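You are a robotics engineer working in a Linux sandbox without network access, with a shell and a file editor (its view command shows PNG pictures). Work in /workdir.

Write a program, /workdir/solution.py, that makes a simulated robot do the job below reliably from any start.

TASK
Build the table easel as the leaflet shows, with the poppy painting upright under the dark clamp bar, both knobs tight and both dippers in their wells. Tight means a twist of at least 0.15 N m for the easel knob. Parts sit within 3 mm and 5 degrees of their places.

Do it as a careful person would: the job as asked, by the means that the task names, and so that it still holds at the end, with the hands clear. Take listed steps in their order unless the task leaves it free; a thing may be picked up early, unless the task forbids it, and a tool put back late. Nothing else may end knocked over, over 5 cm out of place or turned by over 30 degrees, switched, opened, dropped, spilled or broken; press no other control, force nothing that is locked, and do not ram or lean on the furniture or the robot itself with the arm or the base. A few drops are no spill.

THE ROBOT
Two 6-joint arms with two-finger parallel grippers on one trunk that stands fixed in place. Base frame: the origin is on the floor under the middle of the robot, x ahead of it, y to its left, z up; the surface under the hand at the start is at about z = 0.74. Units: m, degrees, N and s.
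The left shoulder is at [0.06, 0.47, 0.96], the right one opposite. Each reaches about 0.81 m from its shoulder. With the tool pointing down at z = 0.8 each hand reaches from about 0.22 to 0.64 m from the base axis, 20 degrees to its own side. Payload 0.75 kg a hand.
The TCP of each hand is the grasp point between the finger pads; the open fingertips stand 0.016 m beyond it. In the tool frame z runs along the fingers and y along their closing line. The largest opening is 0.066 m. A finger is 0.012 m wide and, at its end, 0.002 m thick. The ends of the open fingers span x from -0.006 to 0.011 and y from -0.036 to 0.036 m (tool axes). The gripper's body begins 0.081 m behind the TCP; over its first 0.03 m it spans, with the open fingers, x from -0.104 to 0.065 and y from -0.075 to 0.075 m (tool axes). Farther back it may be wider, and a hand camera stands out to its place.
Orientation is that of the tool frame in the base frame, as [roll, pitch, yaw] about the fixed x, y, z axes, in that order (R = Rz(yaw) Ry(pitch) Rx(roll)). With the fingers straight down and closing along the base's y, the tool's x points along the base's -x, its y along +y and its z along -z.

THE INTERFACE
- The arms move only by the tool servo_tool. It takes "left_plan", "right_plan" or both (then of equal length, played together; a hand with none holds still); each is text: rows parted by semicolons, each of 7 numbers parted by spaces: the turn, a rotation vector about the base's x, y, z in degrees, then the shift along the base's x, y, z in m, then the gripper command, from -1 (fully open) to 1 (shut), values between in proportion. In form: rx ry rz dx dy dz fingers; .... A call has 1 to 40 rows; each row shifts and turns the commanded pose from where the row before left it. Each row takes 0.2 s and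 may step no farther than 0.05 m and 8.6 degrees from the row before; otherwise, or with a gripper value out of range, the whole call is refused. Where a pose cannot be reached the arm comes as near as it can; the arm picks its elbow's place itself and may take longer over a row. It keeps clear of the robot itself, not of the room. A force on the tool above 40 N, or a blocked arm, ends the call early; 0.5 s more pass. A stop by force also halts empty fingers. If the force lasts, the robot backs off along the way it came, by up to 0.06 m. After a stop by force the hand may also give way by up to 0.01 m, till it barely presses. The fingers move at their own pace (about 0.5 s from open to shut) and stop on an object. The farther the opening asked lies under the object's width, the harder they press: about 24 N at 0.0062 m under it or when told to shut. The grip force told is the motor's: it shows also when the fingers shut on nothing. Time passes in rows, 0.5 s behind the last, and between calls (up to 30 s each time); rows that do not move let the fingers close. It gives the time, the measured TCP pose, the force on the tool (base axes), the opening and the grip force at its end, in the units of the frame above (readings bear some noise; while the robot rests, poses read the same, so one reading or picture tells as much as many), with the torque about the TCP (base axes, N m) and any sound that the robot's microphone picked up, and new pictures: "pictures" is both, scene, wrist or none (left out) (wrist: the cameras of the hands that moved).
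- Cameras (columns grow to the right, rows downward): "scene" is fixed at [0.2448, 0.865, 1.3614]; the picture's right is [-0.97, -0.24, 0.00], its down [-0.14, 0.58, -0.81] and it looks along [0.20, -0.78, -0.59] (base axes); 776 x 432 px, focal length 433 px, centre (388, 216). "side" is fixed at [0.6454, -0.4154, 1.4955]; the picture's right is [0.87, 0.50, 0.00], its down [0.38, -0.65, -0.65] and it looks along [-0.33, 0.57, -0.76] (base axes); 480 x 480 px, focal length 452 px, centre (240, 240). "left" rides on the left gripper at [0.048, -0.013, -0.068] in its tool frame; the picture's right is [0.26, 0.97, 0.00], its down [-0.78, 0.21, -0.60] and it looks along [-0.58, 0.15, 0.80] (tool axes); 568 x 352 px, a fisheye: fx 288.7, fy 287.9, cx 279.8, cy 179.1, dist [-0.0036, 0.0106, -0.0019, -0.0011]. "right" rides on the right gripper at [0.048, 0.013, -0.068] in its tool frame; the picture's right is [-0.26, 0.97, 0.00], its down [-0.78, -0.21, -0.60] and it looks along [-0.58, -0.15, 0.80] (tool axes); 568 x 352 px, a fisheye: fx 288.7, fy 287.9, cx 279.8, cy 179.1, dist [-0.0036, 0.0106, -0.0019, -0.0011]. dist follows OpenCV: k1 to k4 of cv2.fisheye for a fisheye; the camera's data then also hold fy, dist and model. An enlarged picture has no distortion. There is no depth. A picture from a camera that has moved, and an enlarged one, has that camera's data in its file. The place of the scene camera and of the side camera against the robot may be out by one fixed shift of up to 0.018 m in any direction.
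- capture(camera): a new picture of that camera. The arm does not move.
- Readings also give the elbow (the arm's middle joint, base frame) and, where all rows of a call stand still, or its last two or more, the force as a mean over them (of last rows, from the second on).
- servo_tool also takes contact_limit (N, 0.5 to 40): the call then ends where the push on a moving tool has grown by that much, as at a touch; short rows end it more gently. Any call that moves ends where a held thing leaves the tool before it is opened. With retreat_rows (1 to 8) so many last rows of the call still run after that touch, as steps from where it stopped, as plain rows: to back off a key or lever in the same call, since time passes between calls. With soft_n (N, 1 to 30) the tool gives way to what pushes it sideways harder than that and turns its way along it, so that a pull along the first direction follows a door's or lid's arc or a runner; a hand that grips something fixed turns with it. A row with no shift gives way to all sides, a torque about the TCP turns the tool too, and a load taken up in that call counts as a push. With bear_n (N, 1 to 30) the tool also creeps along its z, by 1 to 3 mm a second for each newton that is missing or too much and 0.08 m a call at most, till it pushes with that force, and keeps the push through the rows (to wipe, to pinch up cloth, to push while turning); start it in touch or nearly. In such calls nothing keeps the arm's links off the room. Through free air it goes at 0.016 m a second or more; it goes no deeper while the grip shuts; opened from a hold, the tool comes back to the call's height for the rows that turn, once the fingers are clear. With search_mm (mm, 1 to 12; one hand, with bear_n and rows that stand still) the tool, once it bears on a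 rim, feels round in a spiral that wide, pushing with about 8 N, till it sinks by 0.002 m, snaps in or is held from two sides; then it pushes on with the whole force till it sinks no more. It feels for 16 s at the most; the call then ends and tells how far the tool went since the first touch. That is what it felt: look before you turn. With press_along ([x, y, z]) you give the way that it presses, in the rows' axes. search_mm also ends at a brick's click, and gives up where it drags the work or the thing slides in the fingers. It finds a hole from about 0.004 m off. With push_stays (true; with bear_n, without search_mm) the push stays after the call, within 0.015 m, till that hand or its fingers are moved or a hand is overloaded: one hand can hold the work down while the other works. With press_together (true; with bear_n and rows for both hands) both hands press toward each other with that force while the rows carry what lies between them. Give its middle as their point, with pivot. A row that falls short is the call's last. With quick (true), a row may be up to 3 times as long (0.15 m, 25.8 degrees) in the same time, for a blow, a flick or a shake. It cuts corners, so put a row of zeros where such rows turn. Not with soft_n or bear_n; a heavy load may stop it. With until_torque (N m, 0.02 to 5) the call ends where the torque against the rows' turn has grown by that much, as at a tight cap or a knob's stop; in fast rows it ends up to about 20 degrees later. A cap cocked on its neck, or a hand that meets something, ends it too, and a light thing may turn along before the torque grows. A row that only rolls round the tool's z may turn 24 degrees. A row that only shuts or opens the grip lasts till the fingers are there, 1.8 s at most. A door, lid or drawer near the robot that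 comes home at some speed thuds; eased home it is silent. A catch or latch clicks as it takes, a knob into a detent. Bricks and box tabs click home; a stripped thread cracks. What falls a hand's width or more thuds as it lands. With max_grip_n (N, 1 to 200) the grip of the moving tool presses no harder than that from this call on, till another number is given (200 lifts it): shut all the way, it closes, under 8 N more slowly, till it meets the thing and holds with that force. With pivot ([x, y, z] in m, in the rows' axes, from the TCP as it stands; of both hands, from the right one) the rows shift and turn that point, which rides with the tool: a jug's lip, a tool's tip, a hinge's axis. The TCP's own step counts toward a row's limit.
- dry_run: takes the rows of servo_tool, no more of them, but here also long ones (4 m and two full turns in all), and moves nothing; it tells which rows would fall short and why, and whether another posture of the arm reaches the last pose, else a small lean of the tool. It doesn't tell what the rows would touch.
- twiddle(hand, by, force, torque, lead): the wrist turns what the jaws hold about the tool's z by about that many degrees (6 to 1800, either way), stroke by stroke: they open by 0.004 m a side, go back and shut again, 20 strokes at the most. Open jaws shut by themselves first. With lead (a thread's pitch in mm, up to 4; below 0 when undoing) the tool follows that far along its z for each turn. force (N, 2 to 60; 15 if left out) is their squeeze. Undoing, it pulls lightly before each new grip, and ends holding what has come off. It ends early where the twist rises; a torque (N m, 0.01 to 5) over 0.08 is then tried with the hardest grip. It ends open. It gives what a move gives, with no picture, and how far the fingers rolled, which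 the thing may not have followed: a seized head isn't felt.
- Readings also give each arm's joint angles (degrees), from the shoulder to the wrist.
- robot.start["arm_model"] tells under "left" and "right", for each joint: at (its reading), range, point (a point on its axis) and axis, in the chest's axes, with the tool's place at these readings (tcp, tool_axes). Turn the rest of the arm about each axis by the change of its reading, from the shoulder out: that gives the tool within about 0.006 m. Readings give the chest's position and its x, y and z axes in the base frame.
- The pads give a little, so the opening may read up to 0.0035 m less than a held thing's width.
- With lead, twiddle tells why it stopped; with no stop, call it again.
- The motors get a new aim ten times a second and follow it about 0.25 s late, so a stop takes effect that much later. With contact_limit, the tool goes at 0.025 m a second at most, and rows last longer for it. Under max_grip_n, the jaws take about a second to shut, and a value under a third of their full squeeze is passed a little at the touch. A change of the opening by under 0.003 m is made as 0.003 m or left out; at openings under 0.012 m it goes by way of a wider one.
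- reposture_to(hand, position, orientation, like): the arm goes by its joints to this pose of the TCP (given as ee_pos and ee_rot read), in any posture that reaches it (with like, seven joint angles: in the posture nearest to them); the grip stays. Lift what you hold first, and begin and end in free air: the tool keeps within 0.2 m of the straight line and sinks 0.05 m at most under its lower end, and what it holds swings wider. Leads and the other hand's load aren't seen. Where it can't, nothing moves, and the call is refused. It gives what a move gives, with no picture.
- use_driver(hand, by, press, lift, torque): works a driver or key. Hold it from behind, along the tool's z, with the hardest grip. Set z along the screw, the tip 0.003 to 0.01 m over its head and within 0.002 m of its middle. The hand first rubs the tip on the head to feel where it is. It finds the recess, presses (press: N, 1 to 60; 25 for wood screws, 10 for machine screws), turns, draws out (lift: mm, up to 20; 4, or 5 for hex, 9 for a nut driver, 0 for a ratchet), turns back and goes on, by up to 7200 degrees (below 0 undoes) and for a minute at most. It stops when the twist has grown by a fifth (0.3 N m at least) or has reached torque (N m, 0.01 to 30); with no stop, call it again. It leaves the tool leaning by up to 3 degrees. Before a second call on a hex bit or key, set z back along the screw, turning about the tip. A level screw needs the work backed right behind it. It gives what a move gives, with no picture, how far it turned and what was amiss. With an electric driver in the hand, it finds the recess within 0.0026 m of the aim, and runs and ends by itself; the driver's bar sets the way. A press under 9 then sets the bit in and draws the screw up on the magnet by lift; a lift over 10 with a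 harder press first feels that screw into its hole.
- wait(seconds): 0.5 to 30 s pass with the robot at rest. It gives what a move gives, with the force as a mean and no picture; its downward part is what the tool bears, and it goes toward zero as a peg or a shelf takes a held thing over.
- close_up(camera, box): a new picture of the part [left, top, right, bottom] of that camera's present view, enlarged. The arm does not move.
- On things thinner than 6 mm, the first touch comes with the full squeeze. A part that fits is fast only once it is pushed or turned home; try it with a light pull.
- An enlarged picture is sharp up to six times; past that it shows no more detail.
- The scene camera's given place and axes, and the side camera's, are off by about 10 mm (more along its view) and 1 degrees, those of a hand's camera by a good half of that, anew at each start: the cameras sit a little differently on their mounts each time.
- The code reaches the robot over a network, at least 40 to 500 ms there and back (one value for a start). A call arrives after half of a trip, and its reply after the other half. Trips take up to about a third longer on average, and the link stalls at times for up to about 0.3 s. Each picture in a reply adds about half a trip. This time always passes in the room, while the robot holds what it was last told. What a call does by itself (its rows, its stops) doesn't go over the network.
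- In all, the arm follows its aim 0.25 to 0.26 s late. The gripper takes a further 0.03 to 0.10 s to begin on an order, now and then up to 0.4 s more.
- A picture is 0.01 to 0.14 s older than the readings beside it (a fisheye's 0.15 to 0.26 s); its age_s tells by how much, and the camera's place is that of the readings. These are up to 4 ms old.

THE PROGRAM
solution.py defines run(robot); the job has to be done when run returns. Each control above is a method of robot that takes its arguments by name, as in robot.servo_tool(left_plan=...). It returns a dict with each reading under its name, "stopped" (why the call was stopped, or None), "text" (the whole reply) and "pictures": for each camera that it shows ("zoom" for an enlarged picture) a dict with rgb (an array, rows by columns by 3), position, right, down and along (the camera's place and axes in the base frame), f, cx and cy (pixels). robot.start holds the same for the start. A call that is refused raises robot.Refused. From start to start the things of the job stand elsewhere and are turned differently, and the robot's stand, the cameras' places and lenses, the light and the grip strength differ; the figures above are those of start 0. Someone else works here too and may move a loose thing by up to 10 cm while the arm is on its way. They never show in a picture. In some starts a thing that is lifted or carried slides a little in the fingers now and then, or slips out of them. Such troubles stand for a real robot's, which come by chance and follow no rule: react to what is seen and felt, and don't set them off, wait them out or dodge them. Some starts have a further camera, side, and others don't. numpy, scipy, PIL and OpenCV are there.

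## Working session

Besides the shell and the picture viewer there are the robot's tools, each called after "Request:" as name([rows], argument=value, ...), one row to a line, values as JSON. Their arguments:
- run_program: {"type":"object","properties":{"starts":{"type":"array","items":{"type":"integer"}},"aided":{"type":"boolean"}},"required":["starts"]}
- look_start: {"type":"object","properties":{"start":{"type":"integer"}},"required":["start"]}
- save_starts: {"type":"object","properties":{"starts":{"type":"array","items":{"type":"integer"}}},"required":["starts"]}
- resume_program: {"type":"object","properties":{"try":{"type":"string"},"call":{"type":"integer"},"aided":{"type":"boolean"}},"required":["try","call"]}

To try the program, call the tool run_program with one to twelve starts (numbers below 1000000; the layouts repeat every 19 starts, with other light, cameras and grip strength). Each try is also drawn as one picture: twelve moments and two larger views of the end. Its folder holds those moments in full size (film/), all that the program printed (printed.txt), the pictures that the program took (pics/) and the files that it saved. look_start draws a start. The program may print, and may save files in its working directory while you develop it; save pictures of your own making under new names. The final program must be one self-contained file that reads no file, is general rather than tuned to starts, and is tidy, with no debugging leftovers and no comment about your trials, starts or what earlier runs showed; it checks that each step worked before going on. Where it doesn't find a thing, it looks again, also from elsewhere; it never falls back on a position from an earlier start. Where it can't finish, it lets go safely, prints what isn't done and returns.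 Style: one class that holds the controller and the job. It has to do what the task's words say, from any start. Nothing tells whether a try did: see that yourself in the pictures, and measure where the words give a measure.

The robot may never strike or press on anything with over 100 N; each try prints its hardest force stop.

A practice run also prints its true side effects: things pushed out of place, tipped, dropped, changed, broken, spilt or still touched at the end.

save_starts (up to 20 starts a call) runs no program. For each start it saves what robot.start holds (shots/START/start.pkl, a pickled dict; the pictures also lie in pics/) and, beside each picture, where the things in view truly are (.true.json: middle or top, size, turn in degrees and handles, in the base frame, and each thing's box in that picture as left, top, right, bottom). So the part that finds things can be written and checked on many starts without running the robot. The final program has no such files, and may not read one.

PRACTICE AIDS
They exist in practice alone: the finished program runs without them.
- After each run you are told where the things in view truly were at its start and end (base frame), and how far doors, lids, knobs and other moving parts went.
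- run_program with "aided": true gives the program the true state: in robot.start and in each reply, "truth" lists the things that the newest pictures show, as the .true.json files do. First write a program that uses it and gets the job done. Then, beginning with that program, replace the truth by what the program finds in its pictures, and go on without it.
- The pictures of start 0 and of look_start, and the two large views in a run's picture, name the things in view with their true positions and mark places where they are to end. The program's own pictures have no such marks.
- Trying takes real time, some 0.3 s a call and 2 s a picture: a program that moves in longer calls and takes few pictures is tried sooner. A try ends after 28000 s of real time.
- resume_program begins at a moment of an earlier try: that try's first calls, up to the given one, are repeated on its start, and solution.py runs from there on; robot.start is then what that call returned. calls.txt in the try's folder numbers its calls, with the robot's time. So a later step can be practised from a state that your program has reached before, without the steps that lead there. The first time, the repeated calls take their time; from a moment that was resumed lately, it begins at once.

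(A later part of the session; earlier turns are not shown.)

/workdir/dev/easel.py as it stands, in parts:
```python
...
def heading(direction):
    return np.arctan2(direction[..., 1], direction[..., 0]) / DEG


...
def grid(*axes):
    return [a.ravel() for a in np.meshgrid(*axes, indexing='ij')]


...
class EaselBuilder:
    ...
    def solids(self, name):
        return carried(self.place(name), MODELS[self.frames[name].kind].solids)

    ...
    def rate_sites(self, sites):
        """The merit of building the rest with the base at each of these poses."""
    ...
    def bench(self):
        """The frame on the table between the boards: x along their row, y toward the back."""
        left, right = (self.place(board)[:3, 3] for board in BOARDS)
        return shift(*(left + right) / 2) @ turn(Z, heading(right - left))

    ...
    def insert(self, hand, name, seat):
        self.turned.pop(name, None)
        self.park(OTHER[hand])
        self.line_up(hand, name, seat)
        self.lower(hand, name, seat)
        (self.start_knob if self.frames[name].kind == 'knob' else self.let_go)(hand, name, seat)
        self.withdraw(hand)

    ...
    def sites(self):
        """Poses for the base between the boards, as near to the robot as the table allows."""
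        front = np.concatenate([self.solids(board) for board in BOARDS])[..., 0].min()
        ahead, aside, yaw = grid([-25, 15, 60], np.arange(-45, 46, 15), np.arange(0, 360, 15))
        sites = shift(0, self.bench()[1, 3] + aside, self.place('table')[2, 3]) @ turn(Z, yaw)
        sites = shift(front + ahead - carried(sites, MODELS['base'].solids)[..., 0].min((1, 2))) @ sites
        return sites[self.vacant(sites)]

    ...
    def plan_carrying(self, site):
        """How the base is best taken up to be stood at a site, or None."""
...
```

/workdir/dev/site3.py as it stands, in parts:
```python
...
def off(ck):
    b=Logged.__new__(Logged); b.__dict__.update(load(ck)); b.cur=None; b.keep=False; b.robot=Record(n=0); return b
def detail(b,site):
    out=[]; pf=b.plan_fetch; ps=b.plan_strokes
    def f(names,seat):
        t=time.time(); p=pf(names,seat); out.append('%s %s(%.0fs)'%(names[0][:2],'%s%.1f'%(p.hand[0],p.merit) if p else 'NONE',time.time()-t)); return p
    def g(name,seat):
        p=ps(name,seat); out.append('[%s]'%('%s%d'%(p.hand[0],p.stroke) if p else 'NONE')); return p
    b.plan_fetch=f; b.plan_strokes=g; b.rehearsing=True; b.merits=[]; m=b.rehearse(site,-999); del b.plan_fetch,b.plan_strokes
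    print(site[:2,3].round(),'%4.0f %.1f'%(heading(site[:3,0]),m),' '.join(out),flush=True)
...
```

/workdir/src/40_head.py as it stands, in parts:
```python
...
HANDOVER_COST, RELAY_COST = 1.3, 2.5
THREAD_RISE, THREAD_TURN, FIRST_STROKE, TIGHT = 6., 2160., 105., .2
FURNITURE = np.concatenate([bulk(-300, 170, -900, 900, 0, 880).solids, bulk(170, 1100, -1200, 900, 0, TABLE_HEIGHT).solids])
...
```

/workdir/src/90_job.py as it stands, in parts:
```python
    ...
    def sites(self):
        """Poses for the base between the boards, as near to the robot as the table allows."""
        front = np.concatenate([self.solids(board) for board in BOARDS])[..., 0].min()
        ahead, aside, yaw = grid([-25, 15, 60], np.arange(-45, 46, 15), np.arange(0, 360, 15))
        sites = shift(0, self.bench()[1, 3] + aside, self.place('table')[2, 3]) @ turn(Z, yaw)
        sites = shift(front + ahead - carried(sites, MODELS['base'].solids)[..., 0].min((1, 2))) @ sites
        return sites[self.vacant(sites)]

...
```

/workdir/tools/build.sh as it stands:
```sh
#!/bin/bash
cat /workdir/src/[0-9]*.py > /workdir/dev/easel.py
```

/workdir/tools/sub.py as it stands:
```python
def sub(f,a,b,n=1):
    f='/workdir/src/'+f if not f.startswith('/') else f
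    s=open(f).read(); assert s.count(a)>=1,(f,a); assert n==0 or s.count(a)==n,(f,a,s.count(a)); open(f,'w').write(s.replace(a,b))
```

```bash
cd /workdir; cat src/80_fitting.py; cat dev/s5.py dev/site3.py
```

```text
    # ------------------------------------------------------------ fitting a part

    def nudge_easel(self):
        """Allows for what a touch may have done to the easel."""
        self.loosen('base', NUDGED)
        self.loosen('mast', MAST_PLAY / 2)

    def inspect(self, hand, name, spot, doubt, across=None, avoid=None, reach=130):
        """Looks with a free hand at a part and at the easel round a spot. Tells whether both were made out."""
        around = {other: self.edge_points(other, spot, reach) for other in self.things('base') if other != name}
        around = sorted((other for other in around if len(around[other]) > 10), key=lambda other: -len(around[other]))[:3] or ['base']
        groups = [self.edge_points(name, spot, reach), *(self.edge_points(other, spot, reach) for other in around)]
        if not self.go_look(hand, [np.concatenate(groups[1:]), groups[0]], across=across, avoid=avoid):
            return False
        view = self.snap(hand, np.concatenate(groups))
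        return bool(view and self.sight_easel(view, around) and self.follow_up(view, name, doubt))

    def sight_easel(self, view, names):
        """Aligns parts of the easel; if none fits, the easel is sought farther off."""
        names = sorted(names, key=lambda name: -len(self.outline_in(view, name).uv))
        found = self.follow_up(view, names[0], SHOVED, 'base')
        return any([found] + [(self.align(view, name) or 0) >= FITS for name in names[1:]])

    def crosswise(self, hand):
        return unit(self.place(hand + ' camera')[:3, 2] * [1, 1, 0])

    def over_seat(self, name, seat, height):
        return self.place(HOSTS[self.frames[name].kind]) @ seat @ shift(z=height)

    def error_at(self, name, seat):
        """How far a part is from a seat, in the seat's axes."""
        return untwist(inverse(self.over_seat(name, seat, 0)) @ self.place(name))

    def slide(self, hand, name, seat, height, pace=3.):
        """Moves the load along its seat's axis."""
        self.glide(hand, self.over_seat(name, seat, height) @ self.relative(hand, name), pace, touching=True)

    def line_up(self, hand, name, seat):
        """Brings the load over its seat and measures, from several sides, how the two lie to each other."""
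        kind, watcher = self.frames[name].kind, OTHER[hand]
        entry = PARTS[kind].entry
        for _ in range(2):
            hover = self.over_seat(name, seat, entry + HOVER) @ self.relative(hand, name)
            if np.linalg.norm(step_between(self.place(hand), hover)) > 12:
                self.move_to(hand, hover)
            self.check_load(hand)
        tools = self.over_seat(name, seat, np.linspace(entry + HOVER, 0, 4)) @ self.relative(hand, name)
        avoid = self.swept(hand, np.r_[tools, tools[-1:] @ shift(z=-BACK_OFF)])
        spot, seen = self.over_seat(name, seat, entry)[:3, 3], 0
        for look in range(6):
            seen += self.inspect(watcher, name, spot, self.in_hand(name, spread([4, 8, 4], [5, 2, 5], GRIP_POINT)),
                                 self.crosswise(watcher) if look else None, avoid)
            if seen >= 2 and np.diag(self.doubt(name, HOSTS[kind]))[3:5].max() < 1.2 ** 2:
                break
        require(seen, f'the {name} and its place could not be seen together')

    def come_down(self, hand, name, seat):
        """Brings the load to just over its entry. All the last steps go down, so that no joint has to turn back."""
        entry = PARTS[self.frames[name].kind].entry
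        self.settle(hand, name, self.over_seat(name, seat, entry + HOVER), [1.5, 1.5, 1.5, 3, 3, 5], 3)
        self.check_load(hand, .3)
        for attempt in range(5):
            for height in entry + np.array([14, 10, 6.5, 3.5]):
                self.glide(hand, self.over_seat(name, seat, height) @ self.relative(hand, name), 3)
            if np.all(np.abs(self.error_at(name, seat @ shift(z=height))) < np.multiply([.8, .8, .5, .8, .8, 3], 1 + attempt / 4)):
                return
        require(False, f'the {name} could not be lined up')

    def lower(self, hand, name, seat):
        """Lowers the load along its seat's axis. If it catches before it is well in, it is raised again."""
        part, rest = PARTS[self.frames[name].kind], self.rest_height(name)
        self.come_down(hand, name, seat)
        heights = [height for height in part.entry - np.r_[3, 10, 19, 28, 38, 60:300:35] if height > rest + 3] + [rest - 1]
        for k, height in enumerate(heights):
            self.slide(hand, name, seat, height)
            if k in (1, 4) or height == heights[-1]:
                self.check_load(hand, .5)
            error = self.error_at(name, seat @ shift(z=height))
            if error[5] > 8 or np.abs(error[:2]).max() > 5:
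                break
        if height == heights[-1] or self.error_at(name, seat)[5] < part.engaged:
            self.press_home(hand, name, seat)
        if self.error_at(name, seat)[5] > part.engaged or self.frames[name].kind == 'knob' and not self.on_stud(hand, name, seat):
            self.slide(hand, name, seat, part.entry + HOVER, 4)
            require(False, f'the {name} caught on its way down')

    def rest_height(self, name):
        """The height over its seat down to which a part goes without being turned."""
        return THREAD_RISE * max(1 - self.turned.get(name, 0) / THREAD_TURN, 0) if self.frames[name].kind == 'knob' else 0.

    def press_home(self, hand, name, seat):
        rest = self.rest_height(name)
        for press in PARTS[self.frames[name].kind].presses:
            height = self.error_at(name, seat)[5]
            if press == 3 or height > rest + press / 3:
                self.slide(hand, name, seat, max(rest, height - 3) - press, 2)

    def seat_part(self, name, seat, rise=0.):
        """Enters a part as one of the easel, free only in the ways that its seat leaves it."""
        kind = self.frames[name].kind
        self.add(name, 'base' if kind == 'dipper' else 'mast', seat @ shift(z=rise),
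                 spread(.25 if kind == 'post' else [.7, .5, .5], [3 if kind == 'painting' else .4, .5, 2]))
        self.lost.discard(name)

    def let_go(self, hand, name, seat):
        """Leaves a part in its seat. It may stay as high as it was, or slide down."""
        self.glide(hand, self.place(hand), touching=True)
        rise = max(self.error_at(name, seat)[5], 0) / 2
        self.seat_part(name, seat, rise)
        self.loosen(name, spread(0, rise * Z))
        self.release(hand)

    def withdraw(self, hand):
        self.back_off(hand)
        self.nudge_easel()
        self.park(hand)

    def insert(self, hand, name, seat):
        self.turned.pop(name, None)
        self.park(OTHER[hand])
        self.line_up(hand, name, seat)
        self.lower(hand, name, seat)
        (self.start_knob if self.frames[name].kind == 'knob' else self.let_go)(hand, name, seat)
        self.withdraw(hand)

    def check_seated(self, name, seat):
        """Measures a part that was let go, and tells whether it sits in its seat."""
        spot, seen = self.solids(name).mean((0, 1)), 0
        near, far = sorted(HANDS, key=lambda hand: np.linalg.norm(self.place(hand + ' camera')[:3, 3] - spot))
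        for look, hand in enumerate((near, near, near, far, far)):
            seen += self.inspect(hand, name, spot, spread([3, 3, 2], [3, 3, 8]), self.crosswise(hand) if look else None, reach=170)
            off = untwist(inverse(seat) @ self.frames[name].T)
            off = np.abs(off) * [1, 1, len(PARTS[self.frames[name].kind].twins) < 6, 1, 1, off[5] > 0]
            if seen and np.all(off + np.sqrt(np.diag(self.doubt(name, self.frames[name].parent))) < TOLERANCE - .5):
                break
        self.lost.update([] if seen else [name])
        require(seen, f'the {name} could not be seen in its place')
        return np.all(off < TOLERANCE - .2)

    def refit(self, name, seat):
        """Takes hold again of a part that doesn't sit right. It is pressed home, or lifted out if it is beside its seat."""
        plan = self.plan_fetch([name], self.place('base') @ seat)
        require(plan, f'the {name} does not sit right and cannot be reached')
        self.park(OTHER[plan.hand])
        beside = np.abs(self.error_at(name, seat)[3:5]).max() > 2.5
        self.grasp(plan)
        if beside and self.frames[name].kind in ('painting', 'dipper'):
            self.slide(plan.hand, name, seat, PARTS[self.frames[name].kind].entry + HOVER)
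        else:
            self.press_home(plan.hand, name, seat)
            self.let_go(plan.hand, name, seat)
            self.withdraw(plan.hand)

    # ------------------------------------------------------------ the knobs

    def swing(self, hand, seat, grip, start, end, press=0.):
        """Turns the tool about the stud, from one angle to another."""
        angles = np.linspace(start, end, int(abs(end - start) / 7) + 2)
        tools = self.place('mast') @ seat @ shift(z=-press) @ turn(Z, angles) @ grip
        return self.follow(hand, self.postures(hand, tools)[0], touching=press > 0)

    def on_stud(self, hand, name, seat):
        """Looks from the side whether the held knob has gone over the stud's tip, down to the thread."""
        self.nudge_easel()
        self.inspect(OTHER[hand], name, self.place(name)[:3, 3], self.in_hand(name, SLIDE), Z)
        return np.all(np.abs(self.error_at(name, seat @ shift(z=THREAD_RISE))[3:]) < [2.5, 2.5, 2])

    def start_knob(self, hand, name, seat):
        """Gives the knob its first turn, pressed onto the stud, and lets it go."""
        self.park(OTHER[hand])
        grip = self.relative(hand, name)
        stroke = max(self.strokes(hand, name, self.place('mast') @ seat, grip[None])[0, 0], FIRST_STROKE)
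        self.swing(hand, seat @ shift(z=THREAD_RISE), grip, 0, -stroke, 3)
        self.turned[name] = stroke
        self.seat_part(name, seat, self.rest_height(name))
        self.release(hand)
        self.swing(hand, self.frames[name].T, grip, -stroke, 0)

    def regrip_knob(self, hand, name, grip, angle):
        """Turns the open fingers back to the start of the stroke and shuts them on the knob."""
        arm = self.arms[hand]
        self.swing(hand, self.frames[name].T, grip, angle, 0)
        self.loosen('base', NUDGED / 4)
        if self.follow_up(self.snap(hand), name, SHOVED / 3, 'base'):
            self.settle(hand, hand, self.place(name) @ grip, [1.5, 1.5, 3, 1.2, 1.2, 1.5], 3)
        self.set_fingers(hand, 0)
        return arm.opening > arm.width - 3

    def tighten(self, name, seat):
        """Screws a knob down stroke by stroke. Near the end of the thread it goes in small steps and feels the twist."""
        self.seat_part(name, seat, self.rest_height(name))
        plan = self.plan_strokes(name, self.place('mast') @ seat)
        require(plan, f'no hand can turn the {name}')
        hand, angle, free, firm, limit = plan.hand, plan.middle, [.1], [], self.turned[name] + 1.5 * THREAD_TURN
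        self.park(OTHER[hand])
        self.arms[hand].width = PARTS['knob'].widths[0]
        self.approach(hand, name, turn(Z, angle) @ plan.grip, self.arms[hand].width + GAP)
        while len(firm) < 2 and self.turned[name] < limit:
            held, angle, felt = self.regrip_knob(hand, name, plan.grip, angle), 0, []
            while held and angle > -plan.stroke and len(firm) < 2 and sum(twist > TIGHT / 2 for twist in felt) < 5:
                step = min(max(THREAD_TURN - 150 - self.turned[name], 8), plan.stroke + angle)
                self.swing(hand, self.frames[name].T, plan.grip, angle, angle - step, 1)
                angle, self.turned[name] = angle - step, self.turned[name] + step
                total = self.place('mast')[:3, :3] @ seat[:3, 2] @ self.reply[hand + '_ft_torque']
                felt.append(total - np.median(free))
                if step > 8:
                    free.append(total)
                elif felt[-1] > TIGHT:
                    firm.append(felt[-1])
            self.trace(name, felt, free)
            self.seat_part(name, seat, self.rest_height(name))
            self.release(hand)
            if not held:
                break
        self.swing(hand, self.frames[name].T, plan.grip, angle, plan.middle)
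        self.withdraw(hand)
        require(len(firm) >= 2, f'the {name} did not get tight')

from site3 import *
b=off(sys.argv[1]); x,y,a=map(float,sys.argv[2:5])
print(' | '.join('%s %.0f %.0f %.0f %.0f'%(n,*apply(b.place(n),MODELS[b.frames[n].kind].middle),heading(b.place(n)[:3,2 if 'post' in n else 0])) for n in b.things()))
detail(b,shift(x,y,b.place('table')[2,3])@turn(Z,a))
from logged import *
def off(ck):
    b=Logged.__new__(Logged); b.__dict__.update(load(ck)); b.cur=None; b.keep=False; b.robot=Record(n=0); return b
def detail(b,site):
    out=[]; pf=b.plan_fetch; ps=b.plan_strokes
    def f(names,seat):
        t=time.time(); p=pf(names,seat); out.append('%s %s(%.0fs)'%(names[0][:2],'%s%.1f'%(p.hand[0],p.merit) if p else 'NONE',time.time()-t)); return p
    def g(name,seat):
        p=ps(name,seat); out.append('[%s]'%('%s%d'%(p.hand[0],p.stroke) if p else 'NONE')); return p
    b.plan_fetch=f; b.plan_strokes=g; b.rehearsing=True; b.merits=[]; m=b.rehearse(site,-999); del b.plan_fetch,b.plan_strokes
    print(site[:2,3].round(),'%4.0f %.1f'%(heading(site[:3,0]),m),' '.join(out),flush=True)
if __name__=='__main__':
    b=off(sys.argv[1]); S=b.sites(); m=b.rate_sites(S); print(len(S)); tried=[]
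    for i in np.argsort(-m):
        if len(tried)<int(sys.argv[2]) and all(np.linalg.norm(step_between(S[i],o))>20 for o in tried):
            tried.append(S[i]); print('%.1f'%m[i],bool(b.plan_carrying(S[i])),end=' '); detail(b,S[i])
```

```bash
cd /workdir; (timeout 500 python3 dev/site3.py runs/028_start25/ck_s4.pk 14 > /tmp/s25.txt 2>&1 &) ; timeout 500 python3 dev/site3.py runs/028_start35/ck_s4.pk 14 > /tmp/s35.txt 2>&1; sleep 20; cat /tmp/s25.txt /tmp/s35.txt; grep -a "^\[[0-9]*\] things" runs/028_start25/printed.txt runs/028_start35/printed.txt
```

```text
54
9.5 False [401.  13.]   90 -27.7 po l2.9(0s) po l2.8(0s) le r1.0(4s) pa r1.8(0s) cl r2.6(0s) he l2.9(0s) kn l1.2(0s) [r210] kn l1.7(0s) [l210] di NONE(6s) di r2.4(0s)
9.4 True [388.  28.]    0 -27.4 po l2.9(0s) po l2.9(0s) le NONE(0s) pa r1.5(1s) cl r0.9(2s) he l2.9(0s) kn l1.9(0s) [l105] kn l2.0(0s) [l210] di r2.9(0s) di r2.9(0s)
9.3 False [421.  13.]   75 -9.1 po l2.9(0s) po l2.9(0s) le r1.0(5s) pa r1.4(0s) cl r2.4(0s) he l2.9(0s) kn l1.5(0s) [r150] kn l1.7(0s) [l195] di r1.7(0s) di r2.7(0s)
9.2 True [428.  28.]    0 -27.4 po l2.9(0s) po l2.9(0s) le NONE(0s) pa r1.5(1s) cl r1.0(2s) he l2.9(0s) kn l1.6(0s) [l90] kn l2.5(0s) [l210] di r2.9(0s) di r3.0(0s)
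9.1 False [401.  43.]   90 -12.3 po l2.9(0s) po l2.8(0s) le r1.0(3s) pa r1.5(0s) cl r2.4(0s) he l2.9(0s) kn l1.4(0s) [r150] kn l2.4(0s) [l210] di r-1.2(5s) di r2.1(0s)
8.4 True [473.  28.]    0 -29.1 po l2.9(0s) po l2.9(0s) le r1.0(1s) pa r1.5(1s) cl r1.0(2s) he l2.8(0s) kn NONE(0s) [l75] kn l2.3(0s) [l210] di r2.8(0s) di r2.9(0s)
8.2 True [402.  43.]  -90 -30.3 po l2.9(0s) po l2.9(0s) le r1.0(4s) pa r2.3(0s) cl r1.0(8s) he l2.8(0s) kn NONE(0s) [r75] kn l1.4(0s) [l105] di r2.8(0s) di r2.9(0s)
8.1 False [441.  28.]   90 -12.3 po l2.9(0s) po l2.9(0s) le r1.0(5s) pa r1.3(0s) cl r2.4(0s) he l2.9(0s) kn l0.9(0s) [r135] kn l1.6(0s) [l210] di l0.9(0s) di r1.6(0s)
7.8 False [441.  -2.]   90 -32.0 po l2.9(0s) po l2.8(0s) le r1.0(6s) pa r1.6(0s) cl r2.4(0s) he l2.9(0s) kn NONE(6s) [r210] kn l1.9(0s) [l195] di r-2.5(5s) di r1.9(0s)
5.7 True [402.  13.]  -90 -30.3 po l2.9(0s) po l2.9(0s) le r1.0(2s) pa r2.3(0s) cl r0.9(11s) he l2.7(0s) kn NONE(4s) [r90] kn l1.3(0s) [l105] di r2.9(0s) di r3.0(0s)
5.3 True [497.  13.]  -15 -32.4 po l2.9(0s) po l2.8(0s) le r1.1(1s) pa r1.2(1s) cl r1.0(1s) he l2.9(0s) kn NONE(0s) [l45] kn l1.9(0s) [l120] di r2.8(0s) di r2.9(0s)
100
7.8 True [459. -50.]    0 -33.1 po l2.5(0s) po l2.8(0s) le r1.0(2s) pa r-0.0(1s) cl r0.5(0s) he l2.9(0s) kn NONE(0s) [l75] kn l1.9(0s) [l135] di r3.0(0s) di r2.9(0s)
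7.3 False [483. -50.]   15 -33.2 po l2.6(0s) po l2.6(0s) le r0.6(2s) pa r-0.2(1s) cl r1.4(0s) he l2.6(0s) kn NONE(0s) [l75] kn l1.7(0s) [l120] di r2.8(0s) di r3.0(0s)
6.4 False [499. -35.]    0 -32.8 po l2.4(0s) po l2.8(0s) le r1.0(2s) pa r-0.0(1s) cl r1.4(2s) he l2.8(0s) kn NONE(0s) [l75] kn l1.9(0s) [l135] di r2.8(0s) di r3.0(0s)
5.2 False [523. -50.]   15 -36.2 po l2.3(0s) po l2.6(0s) le r0.1(2s) pa r-0.4(1s) cl r1.1(0s) he l2.3(0s) kn NONE(0s) [l75] kn l1.6(0s) [l90] di r2.7(0s) di r2.9(0s)
2.7 True [493. -35.]  -75 -52.9 po l2.3(0s) po l2.9(0s) le r1.0(1s) pa r0.5(0s) cl r1.4(1s) he l2.7(0s) kn NONE(0s) [r60] kn NONE(0s) [l90] di r2.9(0s) di r3.0(0s)
2.6 True [504. -50.]  -60 -54.0 po l2.4(0s) po l2.9(0s) le r1.0(1s) pa r0.0(1s) cl r1.5(1s) he l2.8(0s) kn NONE(0s) [r45] kn NONE(0s) [l90] di r2.9(0s) di r3.0(0s)
2.1 True [473. -20.]  -90 -52.9 po l2.2(0s) po l2.9(0s) le r1.0(3s) pa r1.0(0s) cl r1.0(3s) he l2.3(0s) kn NONE(0s) [r90] kn NONE(0s) [l75] di r2.8(0s) di r2.9(0s)
-0.4 True [493. -65.]  -75 -54.4 po l1.2(0s) po l2.9(0s) le r1.0(1s) pa r0.7(0s) cl r1.2(1s) he l2.5(0s) kn NONE(0s) [r75] kn NONE(0s) [l60] di r2.9(0s) di r2.9(0s)
-1.1 True [473. -50.]  -90 -39.1 po l1.5(1s) po l2.9(0s) le r0.8(1s) pa r1.0(0s) cl r0.9(2s) he l2.1(0s) kn l-2.2(4s) [r90] kn NONE(0s) [l60] di r2.9(0s) di r3.0(0s)
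-1.8 True [483. -65.] -165 -35.8 po l2.5(0s) po l2.9(0s) le r-0.2(5s) pa r1.8(0s) cl r2.8(0s) he l1.5(2s) kn NONE(0s) [r90] kn l-2.2(4s) [r210] di r1.8(0s) di r2.7(0s)
-1.9 True [493. -35.] -105 -42.2 po l2.2(0s) po l2.9(0s) le r-0.3(5s) pa r1.0(0s) cl r1.8(0s) he l1.5(1s) kn l-2.4(4s) [r105] kn NONE(0s) [l30] di r2.8(0s) di r3.0(0s)
-2.0 True [533. -35.]  -75 -56.7 po l1.4(1s) po l2.9(0s) le r1.0(1s) pa r0.0(1s) cl r1.2(1s) he l2.4(0s) kn NONE(0s) [r45] kn NONE(0s) [l60] di r2.8(0s) di r2.9(0s)
-2.1 True [473. -80.]  -90 -41.0 po l1.4(1s) po l2.9(0s) le r0.6(1s) pa r1.0(0s) cl r0.6(1s) he l1.5(1s) kn l-2.2(4s) [r105] kn NONE(0s) [r45] di r3.0(0s) di r2.9(0s)
-2.1 True [533. -65.]  -75 -59.4 po l1.5(1s) po l2.9(0s) le r1.0(1s) pa r0.0(1s) cl r1.0(1s) he l2.1(0s) kn NONE(0s) [r45] kn NONE(0s) [l30] di r2.9(0s) di r3.0(0s)
runs/028_start25/printed.txt:[53] things base 528 21 773 -100 | left board 507 270 753 -88 | right board 493 -244 760 -96 | painting 628 -258 823 -96 | ledge 451 -239 776 -96 | clamp bar 552 -274 768 87 | post 1 494 359 773 2 | post 2 496 310 773 2 | head rail 508 250 772 2 | dipper 1 391 -145 769 95 | dipper 2 374 -276 768 21 | knob 1 620 185 758 -90 | knob 2 536 192 758 -6 LOST set()
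runs/028_start35/printed.txt:[55] things base 594 -62 774 -91 | left board 559 210 754 -90 | right board 562 -310 759 -85 | painting 697 -299 823 -85 | ledge 520 -314 775 -85 | clamp bar 599 -307 770 -85 | post 1 549 300 774 0 | post 2 549 250 774 0 | head rail 559 191 772 -180 | dipper 1 439 -228 768 -164 | dipper 2 451 -365 767 -58 | knob 1 669 123 759 -151 | knob 2 526 145 759 75 LOST set()
```

```bash
cd /workdir; cat src/60_motion.py
```

```text
    # ------------------------------------------------------------ planning moves

    def postures(self, hand, tools):
        """The joint angles for tool poses in the world, and the margin (about millimetres) left to the arm's limits."""
        flanges = inverse(self.place(hand + ' shoulder')) @ tools @ self.relative(hand + ' flange', hand)
        q, slack = solve_arm(hand, flanges)
        return q, np.minimum(slack - 8, 3 * joint_room(q - self.arms[hand].offsets))

    def tool_at(self, hand, q):
        return self.place(hand + ' shoulder') @ links(hand, q)[3] @ self.relative(hand, hand + ' flange')

    def own_frames(self, hand):
        return [name for name in self.frames if hand in self.lineage(name)]

    def hand_solids(self, hand, opening=None):
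        """The gripper in the tool's frame: with the given opening and empty, or as it is and with its load."""
        arm = self.arms[hand]
        half = (arm.opening if opening is None else opening) / 2
        parts = [(np.eye(4), hand + ' palm'), (shift(y=half), 'finger+'), (shift(y=-half), 'finger-')]
        if arm.load and opening is None:
            parts.append((self.frames[arm.load].T, self.frames[arm.load].kind))
        return np.concatenate([carried(T, MODELS[kind].solids) for T, kind in parts])

    def obstacles(self, but):
        return np.concatenate([self.all_solids(but), self.keep_out])

    def room(self, hand, q, avoid=None):
        """The clearance of the arm and its load in each posture."""
        moving = np.concatenate([carried(self.tool_at(hand, q), self.hand_solids(hand)), self.arm_solids(hand, q)[:, 1:]], 1)
        fixed = self.obstacles(self.own_frames(hand))
        return clearance(moving, fixed if avoid is None else np.concatenate([fixed, avoid]))

    def swept(self, hand, tools):
        """The room that the arm and its load take in these tool poses."""
        parts = carried(tools, self.hand_solids(hand)), self.arm_solids(hand, self.postures(hand, tools)[0])
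        return np.concatenate(parts, 1).reshape(-1, 8, 3)

    def between(self, hand, start, goal, spacing):
        """Postures from one to the other, so close that no point of the hand moves much more than the spacing."""
        corners = apply(self.tool_at(hand, np.linspace(start, goal, 8)), 130 * np.r_[np.eye(3), -np.eye(3)])
        length = np.linalg.norm(np.diff(corners, axis=0), axis=2).sum(0).max()
        return np.linspace(start, goal, int(max(length / spacing, np.abs(goal - start).max() * 2 / spacing)) + 2)

    def route(self, hand, goal, margin, widening, tilt, direct):
        """Waypoints to the goal that keep a margin to everything; at the ends it may be less, but it has to widen
        from there. A load leans by no more than the tilt beyond what it does at the ends."""
        ends = np.array([self.joints(hand), goal])
        end_room, end_tools = self.room(hand, ends), self.tool_at(hand, ends)
        load = self.arms[hand].load
        up = self.frames[load].T[:3, 2] if load else np.zeros(3)
        lowest = np.cos(min(np.arccos(np.clip(end_tools[:, 2, :3] @ up, -1, 1)).max() + tilt * DEG, np.pi))

        def allowed(q):
            tools = self.tool_at(hand, q)
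            away = np.linalg.norm(tools[:, None, :3, 3] - end_tools[:, :3, 3], axis=2)
            need = np.minimum(margin, (end_room - 2 + widening * away).min(1))
            return (self.room(hand, q) >= need) & (tools[:, 2, :3] @ up >= lowest)

        def passable(start, end):
            q = self.between(hand, start, end, 14)
            return allowed(q[::4]).all() and allowed(q).all()

        if end_room[1] < -1:
            return None
        if direct and passable(*ends):
            return list(ends)
        share = np.clip(self.random.uniform(-.3, 1.3, (400, 1)), 0, 1)
        stray = self.random.normal([0, -.6, -.2, 0, 0, 0], 1, (400, 6)) * self.random.uniform(.3, 1.5, (400, 1))
        vias = ends[0] + share * (ends[1] - ends[0]) + stray * [14, 18, 14, 25, 18, 25]
        vias = vias[(joint_room(vias - self.arms[hand].offsets) > 0) & (vias[:, 2] > 36)]
        vias = vias[np.argsort(np.linalg.norm((vias[:, None] - ends) * [2, 2, 2, 1, 1, .7], axis=2).sum(1))]
        exits, slack = self.postures(hand, np.concatenate([
            shift(z=rise) @ end_tools @ shift(z=-back) for rise, back in ((0, 50), (50, 0), (40, 40), (0, 110), (110, 0), (90, 90))]))
        vias, trees = np.r_[exits[slack > 0], vias], ([[ends[0]]], [[ends[1]]])
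        for via in vias[allowed(vias)][:90]:
            reached = [next((path + [via] for path in tree[:1] + sorted(tree[1:], key=lambda p: np.abs(p[-1] - via).sum())[:2]
                             if passable(path[-1], via)), None) for tree in trees]
            if all(reached):
                return reached[0] + reached[1][-2::-1]
            for tree, path in zip(trees, reached):
                tree += [path] if path else []
        return None

    # ------------------------------------------------------------ moving

    def send(self, hand, aims, touching=False, **options):
        """Plays joint aims as rows. In free air, whatever lag friction does not explain is taken as the aim's own
        error and so made good by the next move. Tells whether all rows ran."""
        arm, complete = self.arms[hand], True
        for start in range(0, len(aims), 40):
            tools = links(hand, np.array([arm.aim, *aims[start:start + 40]]))[3]
            rows = [np.r_[step_between(a, b) / [1, 1, 1, 1000, 1000, 1000], 1 - 2 * arm.asked / FULL_OPENING]
                    for a, b in zip(tools, tools[1:])]
            plan = '; '.join(' '.join(f'{value:.6f}' for value in row) for row in rows)
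            reply = self.note(self.robot.servo_tool(**{hand + '_plan': plan}, **options))
            arm.aim = aims[start:start + 40][-1]
            complete = not reply['stopped'] and 'as far as the arm can' not in reply['text']
            if not complete:
                arm.aim = arm.read + np.mean(dead_band(hand, arm.read), 0)
            self.check_hold(hand)
            if not complete:
                break
        if not touching:
            arm.aim = arm.read + np.clip(arm.aim - arm.read, *dead_band(hand, arm.read))
        return complete

    def follow(self, hand, path, touching=False, **options):
        """Goes through the postures, one a row, with the aim of each joint ahead by its friction."""
        arm, aims = self.arms[hand], []
        path = np.asarray(path) - arm.offsets
        lead = np.clip(arm.aim - arm.read, *dead_band(hand, arm.read))
        ahead = path[np.minimum(np.arange(len(path) - 1) + 3, len(path) - 1)]
        for here, there, change in zip(path, path[1:], ahead - path[:-1]):
            low, high = dead_band(hand, here)
            before, lead = lead, np.where(change > .05, high, np.where(change < -.05, low, lead))
            if not aims and np.abs(lead - before).max() > .4:
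                aims.append(here + lead)
            aims.append(there + lead)
        while True:
            chain = np.array([arm.aim, *aims])
            tools = links(hand, chain)[3]
            steps = np.array([step_between(a, b) for a, b in zip(tools, tools[1:])])
            long = np.flatnonzero((np.linalg.norm(steps[:, :3], axis=1) > 8.4) | (np.linalg.norm(steps[:, 3:], axis=1) > 48))
            if not len(long):
                return self.send(hand, aims, touching, **options)
            aims = list(np.insert(aims, long, (chain[long] + chain[long + 1]) / 2, 0))

    def travel(self, hand, goal):
        """Goes to a posture by a clear route, easing in and out of each leg. If stopped, it goes back and round."""
        for direct in (True, False):
            cares = ((25 if direct else 45, .35, 25), (20, .12, 25), (25, .2, 180), (10, .05, 180))
            waypoints = next(filter(None, (self.route(hand, goal, *care, direct) for care in cares)), None)
            if waypoints is None:
                return False
            path = [waypoints[0]]
            for start, end in zip(waypoints, waypoints[1:]):
                fine, k = self.between(hand, start, end, 2), 0
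                while k < len(fine) - 1:
                    k = min(k + int(min(14 if self.arms[hand].load else 18, 3 + min(k, len(fine) - k) / 2)), len(fine) - 1)
                    path.append(fine[k])
            if self.follow(hand, path + [goal]):
                return True
            reached = np.argmin(np.abs(np.array(path) - self.joints(hand)).max(1))
            self.follow(hand, [self.joints(hand), *path[:max(reached, 1)][:-6:-1]])
        return False

    def move_to(self, hand, tool):
        require(self.travel(hand, self.postures(hand, tool)[0]), f'the {hand} arm found no clear way')

    def glide(self, hand, goal, pace=8., touching=False, **options):
        """Moves the tool along a straight line, by so many millimetres a row."""
        start = self.place(hand)
        step = step_between(start, goal)
        rows = int(max(np.linalg.norm(step[3:]), 3 * np.linalg.norm(step[:3])) / pace) + 1
        path, margin = self.postures(hand, np.array([blend(start, goal, share) for share in np.linspace(0, 1, rows + 1)]))
        if margin[1:].min() < min(margin[0], -5) - 1 or np.abs(np.diff(path, axis=0)).max() > 45:
            return False
        return self.follow(hand, path, touching, **options)

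    def settle(self, hand, name, goal, tolerance, tries=9):
        """Brings the tool, or a thing that it holds, to within a tolerance for each turn and shift of the goal."""
        for _ in range(tries):
            if np.all(np.abs(untwist(inverse(goal) @ self.place(name))) <= tolerance):
                return True
            if not self.glide(hand, goal @ self.relative(hand, name), 5):
                break
        return np.all(np.abs(untwist(inverse(goal) @ self.place(name))) <= 2 * np.asarray(tolerance))

    def set_fingers(self, hand, opening, force=200):
        arm = self.arms[hand]
        arm.asked = min(opening, FULL_OPENING)
        self.send(hand, [arm.aim] * 2, touching=True, max_grip_n=force)

    def park(self, hand, posture=PARKED):
        return np.abs(self.joints(hand) - posture).max() < 5 or self.travel(hand, posture)
```

```bash
cd /workdir; grep -n -i "stud\|MAST\|WELLS\|HEAD_TH" src/20_shapes.py | head -40; grep -n "knob" src/20_shapes.py; ls old; ls runs | tail -50 | tr '\n' ' '
```

```text
6:POST_X, POST_LENGTH, STUD_TIP, SOCKET_DEPTH = 75., 240., 263., 36.
7:MAST = shift(0, 12.4, 63.1) @ turn(X, -10)    # between the sockets' mouths, z along the posts
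8:WELLS = shift([-35, 35], -74.2, 10)
9:LEDGE_THICKNESS, PAINTING_HEIGHT, HEAD_THICKNESS = 14., 150., 14.
90:    for side, well in zip((-1, 1), WELLS):
93:                  hoop(np.r_[well[:2, 3], 22], 21.55, 1, -1), placed(socket, MAST @ shift(POST_X * side))]
121:    'head rail': [block(-92, 92, -12, 12, 0, HEAD_THICKNESS)]
122:    + [hoop(np.array([x, 0, HEAD_THICKNESS]), 3.75, 1, -1, count=12) for x in (-POST_X, POST_X)],
123:    'knob': [tube(13.8, 1.7, 17.2, BLACK), hoop(1.7 * Z, 13.8, -1, 1, BLACK), hoop(17.2 * Z, 13.8, 1, 1, ANY),
src_0300
src_0500
010_start11 011_start11 012_start11 013_start11 014_start11 015_start11 016_start11 017_start11 018_start11 019_start11 020_start11 021_start11 022_start11 023_start11 024_start11 025_start0 025_start1 025_start14 025_start15 025_start16 025_start17 025_start2 025_start3 025_start5 025_start7 025_start8 025_start9 026_start3 027_start0 027_start1 027_start11 027_start15 027_start2 027_start3 027_start5 027_start7 027_start8 027_start9 028_start23 028_start25 028_start26 028_start27 028_start28 028_start29 028_start31 028_start32 028_start33 028_start35 028_start36 028_start37 
```

```bash
cd /workdir; cat src/10_geometry.py | sed -n 75,167p
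```

```text
    """Takes a small twist from the frame T into the frame that T is given in."""
    R = T[:3, :3]
    return np.block([[R, np.zeros((3, 3))], [np.cross(np.eye(3), T[:3, 3]) @ R * DEG, R]])


def spread(turning=0., shifting=0., pivot=(0, 0, 0)):
    """The covariance of a pose that may be off by so much about and along its axes."""
    A = adjoint(shift(*pivot))
    return A @ np.diag(np.r_[np.broadcast_to(turning, 3), np.broadcast_to(shifting, 3)] ** 2.) @ A.T


def heading(direction):
    return np.arctan2(direction[..., 1], direction[..., 0]) / DEG


def wrap(degrees):
    return (degrees + 180) % 360 - 180


def grid(*axes):
    return [a.ravel() for a in np.meshgrid(*axes, indexing='ij')]


# ---------------------------------------------------------------- arms

HANDS = ('left', 'right')
OTHER = {'left': 'right', 'right': 'left'}
SENSE = {'left': np.array([-1, 1, 1, -1, 1, -1]), 'right': np.ones(6)}
SHOULDER = {'left': shift(60, 470, 960), 'right': shift(60, -470, 960)}
ELBOW_OFFSET, UPPER_ARM, FOREARM, HAND_LENGTH = 60., 300., 300., 199.7
JOINT_LOW = np.array([-90, -70, 20, -171, 12, -171])
JOINT_HIGH = np.array([90, 66, 150, 171, 122, 171])
PARKED = np.array([5., -25, 95, 0, 90, 0])
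FULL_OPENING = 66.


def links(hand, q):
    """The poses, from the shoulder, of the upper arm, the forearm, the wrist and the tool."""
    q = np.moveaxis(q * SENSE[hand], -1, 0)
    upper = turn(Z, q[0]) @ turn(Y, q[1])
    fore = upper @ shift(ELBOW_OFFSET, 0, UPPER_ARM) @ turn(Y, q[2])
    wrist = fore @ shift(z=FOREARM) @ turn(Z, q[3]) @ turn(Y, q[4])
    return upper, fore, wrist, wrist @ turn(Z, q[5]) @ shift(z=HAND_LENGTH)


def joint_twists(hand, q):
    """Columns: the twist, in the shoulder's frame, for one degree of each joint."""
    upper, fore, wrist, _ = links(hand, q)
    axes = np.array([Z, upper[:3, 1], fore[:3, 1], fore[:3, 2], wrist[:3, 1], wrist[:3, 2]]) * SENSE[hand][:, None]
    points = np.array([link[:3, 3] for link in (upper, upper, fore, wrist, wrist, wrist)])
    return np.c_[axes, np.cross(points, axes) * DEG].T


def solve_arm(hand, T):
    """The joint angles for tool poses given from the shoulder, and how far the arm stays from being stretched."""
    wrist = T[..., :3, 3] - HAND_LENGTH * T[..., :3, 2]
    upper, distance = np.hypot(ELBOW_OFFSET, UPPER_ARM), np.linalg.norm(wrist, axis=-1)
    bend = np.arccos(np.clip((distance ** 2 - upper ** 2 - FOREARM ** 2) / (2 * upper * FOREARM), -1, 1))
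    pitch = np.arccos(wrist[..., 2] / distance) - np.arctan2(FOREARM * np.sin(bend), upper + FOREARM * np.cos(bend))
    crook = np.arctan2(ELBOW_OFFSET, UPPER_ARM)
    W = turn(Y, -(pitch + bend) / DEG) @ turn(Z, -heading(wrist)) @ T
    q = np.stack([heading(wrist) * DEG, pitch - crook, bend + crook, np.arctan2(W[..., 1, 2], W[..., 0, 2]),
                  np.arccos(np.clip(W[..., 2, 2], -1, 1)), np.arctan2(W[..., 2, 1], -W[..., 2, 0])], -1)
    return q / DEG * SENSE[hand], upper + FOREARM - distance


def joint_room(q):
    """Degrees left before a joint meets its limit, the wrist straightens or the gripper meets the forearm."""
    folded = JOINT_HIGH[4] + 30 * np.minimum(np.cos(q[..., 5] * DEG), 0) - q[..., 4]
    return np.minimum(np.minimum(q - JOINT_LOW, JOINT_HIGH - q).min(-1), folded)


def dead_band(hand, q):
    """How far the aim of each joint must lie from it before friction lets it move back, and forth."""
    reach = np.hypot(*links(hand, q)[2][:2, 3])
    return -np.array([.15, .7 + .0026 * reach, .7, .12, .35, .1]), np.array([.15, 0, .1, .12, .1, .1])


def read_pose(reply, hand):
    rotation = Rotation.from_euler('xyz', reply[hand + '_ee_rot'], degrees=True).as_matrix()
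    return pose(rotation, np.multiply(reply[hand + '_ee_pos'], 1000))


def read_joints(reply, hand):
    """The joint angles of a reply, refined by its tool pose."""
    q = np.delete(np.array(reply[hand + '_joint angles'], float), 2)
    tool = links(hand, q)[3]
    weight = np.array([1, 1, 1, .5, .5, .5])
    J = adjoint(inverse(tool)) @ joint_twists(hand, q) * weight[:, None]
    miss = untwist(inverse(SHOULDER[hand] @ tool) @ read_pose(reply, hand)) * weight
    return q + np.linalg.solve(J.T @ J + np.eye(6), J.T @ miss)
```

```bash
cd /workdir; sed -n 84,96p src/20_shapes.py; cat > dev/s6.py <<'E'
from site3 import *
b=off(sys.argv[1]); S=b.sites(); m=b.rate_sites(S); H=heading(S[:,:3,0]).round()
print('bench',b.bench()[:3,3].round(),'front',np.concatenate([b.solids(x) for x in BOARDS])[...,0].min())
for x in BOARDS: P=b.solids(x).reshape(-1,3); print(x,P.min(0).round(),P.max(0).round())
for h in np.unique(H):
    i=np.flatnonzero(H==h); j=i[np.argmax(m[i])]; print(h,len(i),S[j,:2,3].round(),'%.1f'%m[j],bool(b.plan_carrying(S[j])))
for h in map(float,sys.argv[2:]):
    i=np.flatnonzero(H==h)
    if len(i): detail(b,S[i[np.argmax(m[i])]])
E
python3 dev/s6.py runs/028_start35/ck_s4.pk 90 105 75 120
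```

```text
            bulk(20, 70, 13 * side - 14, 13 * side + 14, -103, -69), bulk(-30, 30, -30, 30, -225, -142)]


def easel_base():
    parts = [block(-91, 91, -105, -44.2, 2, 22, bevel=0),
             block(-59, 59, 71.7, 97.8, 2, 17.5, skip=[(0, 1), (0, 3), (1, 1), (1, 3), 0, 1, 2, 3])]
    for side, well in zip((-1, 1), WELLS):
        socket = joined([block(-15.6, 15.6, -15.6, 15.6, -50, 0), mouth(square(8.15, 0))])
        parts += [block(POST_X * side - 16, POST_X * side + 16, -44.2, 104.6, 2, 22, skip=[(0, 0), (1, 0), 0, 1]),
                  hoop(np.r_[well[:2, 3], 22], 21.55, 1, -1), placed(socket, MAST @ shift(POST_X * side))]
    return parts


bench [561. -50. 739.] front 392.7048644719968
left board [399.  90. 741.] [720. 331. 766.]
right board [ 393. -443.  740.] [ 732. -177.  778.]
-165.0 4 [483. -65.] -1.8 True
-105.0 7 [493. -35.] -1.9 True
-90.0 15 [473. -20.] 2.1 True
-75.0 9 [493. -35.] 2.7 True
-60.0 3 [504. -50.] 2.6 True
-15.0 3 [483. -50.] -3.8 True
0.0 9 [459. -50.] 7.8 True
15.0 4 [483. -50.] 7.3 False
75.0 7 [492. -35.] -3.2 False
90.0 15 [472. -20.] -4.7 False
105.0 9 [492. -35.] -10.6 False
120.0 3 [504. -50.] -12.5 False
165.0 3 [483. -50.] -4.9 False
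180.0 9 [459. -50.] -3.9 True
[472. -20.]   90 -48.6 po l2.8(0s) po l2.8(0s) le r1.0(4s) pa r0.9(0s) cl r2.5(0s) he l2.9(0s) kn NONE(5s) [r210] kn l1.6(0s) [l135] di NONE(0s) di r1.7(0s)
[492. -35.]  105 -68.4 po l2.7(0s) po l2.7(0s) le r1.0(4s) pa r0.8(0s) cl r2.4(0s) he l2.9(0s) kn NONE(4s) [r210] kn l1.4(0s) [l105] di NONE(4s) di NONE(0s)
[492. -35.]   75 -35.4 po l2.3(0s) po l2.7(0s) le r1.0(3s) pa r0.6(0s) cl r2.4(0s) he l2.8(0s) kn l-2.2(5s) [r150] kn l1.0(0s) [l135] di NONE(0s) di r2.4(0s)
[504. -50.]  120 -56.0 po l1.5(0s) po l2.4(0s) le r-0.6(6s) pa r0.9(0s) cl r2.1(0s) he l2.8(0s) kn NONE(4s) [r180] kn l1.3(0s) [r120] di r-1.0(5s) di NONE(0s)
```

```bash
cd /workdir; cat tools/sub.py; python3 - <<'E'
import sys; sys.path.insert(0,'tools')
from sub import sub
sub('src/40_head.py',"6., 2160., 105., .2","6., 2160., 60., .2")
sub('src/90_job.py',"grid([-25, 15, 60], np.arange(-45, 46, 15), np.arange(0, 360, 15))","grid([-28, -5, 20, 45, 70], np.arange(-48, 49, 12), np.arange(0, 360, 15))")
E
tools/build.sh; cat > dev/s7.py <<'E'
from site3 import *
b=off(sys.argv[1]); t=time.time(); S=b.sites(); m=b.rate_sites(S); print(len(S),'%.0fs'%(time.time()-t)); H=heading(S[:,:3,0]).round()
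n=0
for i in np.argsort(-m):
    if H[i]==float(sys.argv[2]) and n<int(sys.argv[3]):
        n+=1; print('%.1f'%m[i],bool(b.plan_carrying(S[i])),end=' '); detail(b,S[i])
E
(timeout 500 python3 dev/s7.py runs/028_start25/ck_s4.pk 0 10 > /tmp/s25.txt 2>&1 &) ; timeout 500 python3 dev/s7.py runs/028_start35/ck_s4.pk 0 6 > /tmp/s35.txt 2>&1; sleep 25; cat /tmp/s25.txt /tmp/s35.txt
```

```text
def sub(f,a,b,n=1):
    f='/workdir/src/'+f if not f.startswith('/') else f
    s=open(f).read(); assert s.count(a)>=1,(f,a); assert n==0 or s.count(a)==n,(f,a,s.count(a)); open(f,'w').write(s.replace(a,b))
54 3s
9.4 True [388.  28.]    0 -27.2 po l2.9(0s) po l2.8(0s) le NONE(0s) pa r1.5(1s) cl r1.0(2s) he l2.9(0s) kn l1.9(0s) [l105] kn l2.0(0s) [l210] di r2.9(0s) di r3.0(0s)
9.4 True [388.  13.]    0 -27.2 po l2.9(0s) po l2.8(0s) le NONE(0s) pa r1.5(1s) cl r1.0(4s) he l2.9(0s) kn l1.9(0s) [l120] kn l2.0(0s) [l210] di r2.9(0s) di r2.9(0s)
9.2 True [428.  28.]    0 -27.9 po l2.9(0s) po l2.9(0s) le NONE(0s) pa r1.5(1s) cl r1.0(2s) he l2.9(0s) kn l1.6(0s) [l90] kn l2.0(0s) [l210] di r2.9(0s) di r3.0(0s)
9.0 True [428.  13.]    0 -28.0 po l2.9(0s) po l2.9(0s) le NONE(0s) pa r1.5(1s) cl r1.0(4s) he l2.9(0s) kn l1.6(0s) [l105] kn l2.0(0s) [l210] di r2.8(0s) di r2.9(0s)
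8.4 True [473.  28.]    0 -29.1 po l2.9(0s) po l2.8(0s) le r1.0(1s) pa r1.5(1s) cl r1.0(2s) he l2.9(0s) kn NONE(0s) [l75] kn l2.3(0s) [l210] di r2.8(0s) di r2.8(0s)
8.3 False [473.  13.]    0 -29.3 po l2.9(0s) po l2.9(0s) le r1.0(1s) pa r1.4(1s) cl r1.0(1s) he l2.8(0s) kn NONE(0s) [l75] kn l2.2(0s) [l210] di r2.8(0s) di r2.9(0s)
100 3s
7.8 True [459. -50.]    0 -33.1 po l2.5(0s) po l2.8(0s) le r1.0(2s) pa r-0.0(1s) cl r0.5(0s) he l2.9(0s) kn NONE(0s) [l75] kn l1.9(0s) [l135] di r3.0(0s) di r2.9(0s)
7.7 True [459. -35.]    0 -31.5 po l2.6(0s) po l2.7(0s) le r1.0(2s) pa r-0.0(1s) cl r1.5(2s) he l2.9(0s) kn NONE(0s) [l75] kn l2.0(0s) [l135] di r2.9(0s) di r2.9(0s)
7.4 True [459. -65.]    0 -33.2 po l2.3(0s) po l2.9(0s) le r1.0(2s) pa r-0.0(1s) cl r0.9(0s) he l2.8(0s) kn NONE(0s) [l75] kn l1.9(0s) [l135] di r2.9(0s) di r3.0(0s)
6.4 False [499. -35.]    0 -32.9 po l2.4(0s) po l2.8(0s) le r1.0(2s) pa r-0.0(1s) cl r1.5(2s) he l2.8(0s) kn NONE(0s) [l75] kn l1.8(0s) [l135] di r2.8(0s) di r2.9(0s)
-3.9 True [499. -65.]    0 -35.5 po l1.5(0s) po l2.9(0s) le r1.0(2s) pa r-0.0(1s) cl r1.4(2s) he l2.8(0s) kn NONE(0s) [l45] kn l1.7(0s) [l90] di r2.9(0s) di r2.9(0s)
-4.2 False [499. -50.]    0 -34.3 po l2.2(0s) po l2.9(0s) le r1.0(2s) pa r-0.0(1s) cl r1.4(2s) he l2.8(0s) kn NONE(0s) [l45] kn l1.8(0s) [l105] di r2.9(0s) di r3.0(0s)Traceback (most recent call last):
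  File "<stdin>", line 3, in <module>
  File "/workdir/tools/sub.py", line 3, in sub
    s=open(f).read(); assert s.count(a)>=1,(f,a); assert n==0 or s.count(a)==n,(f,a,s.count(a)); open(f,'w').write(s.replace(a,b))
      ~~~~^^^
FileNotFoundError: [Errno 2] No such file or directory: '/workdir/src/src/40_head.py'
```

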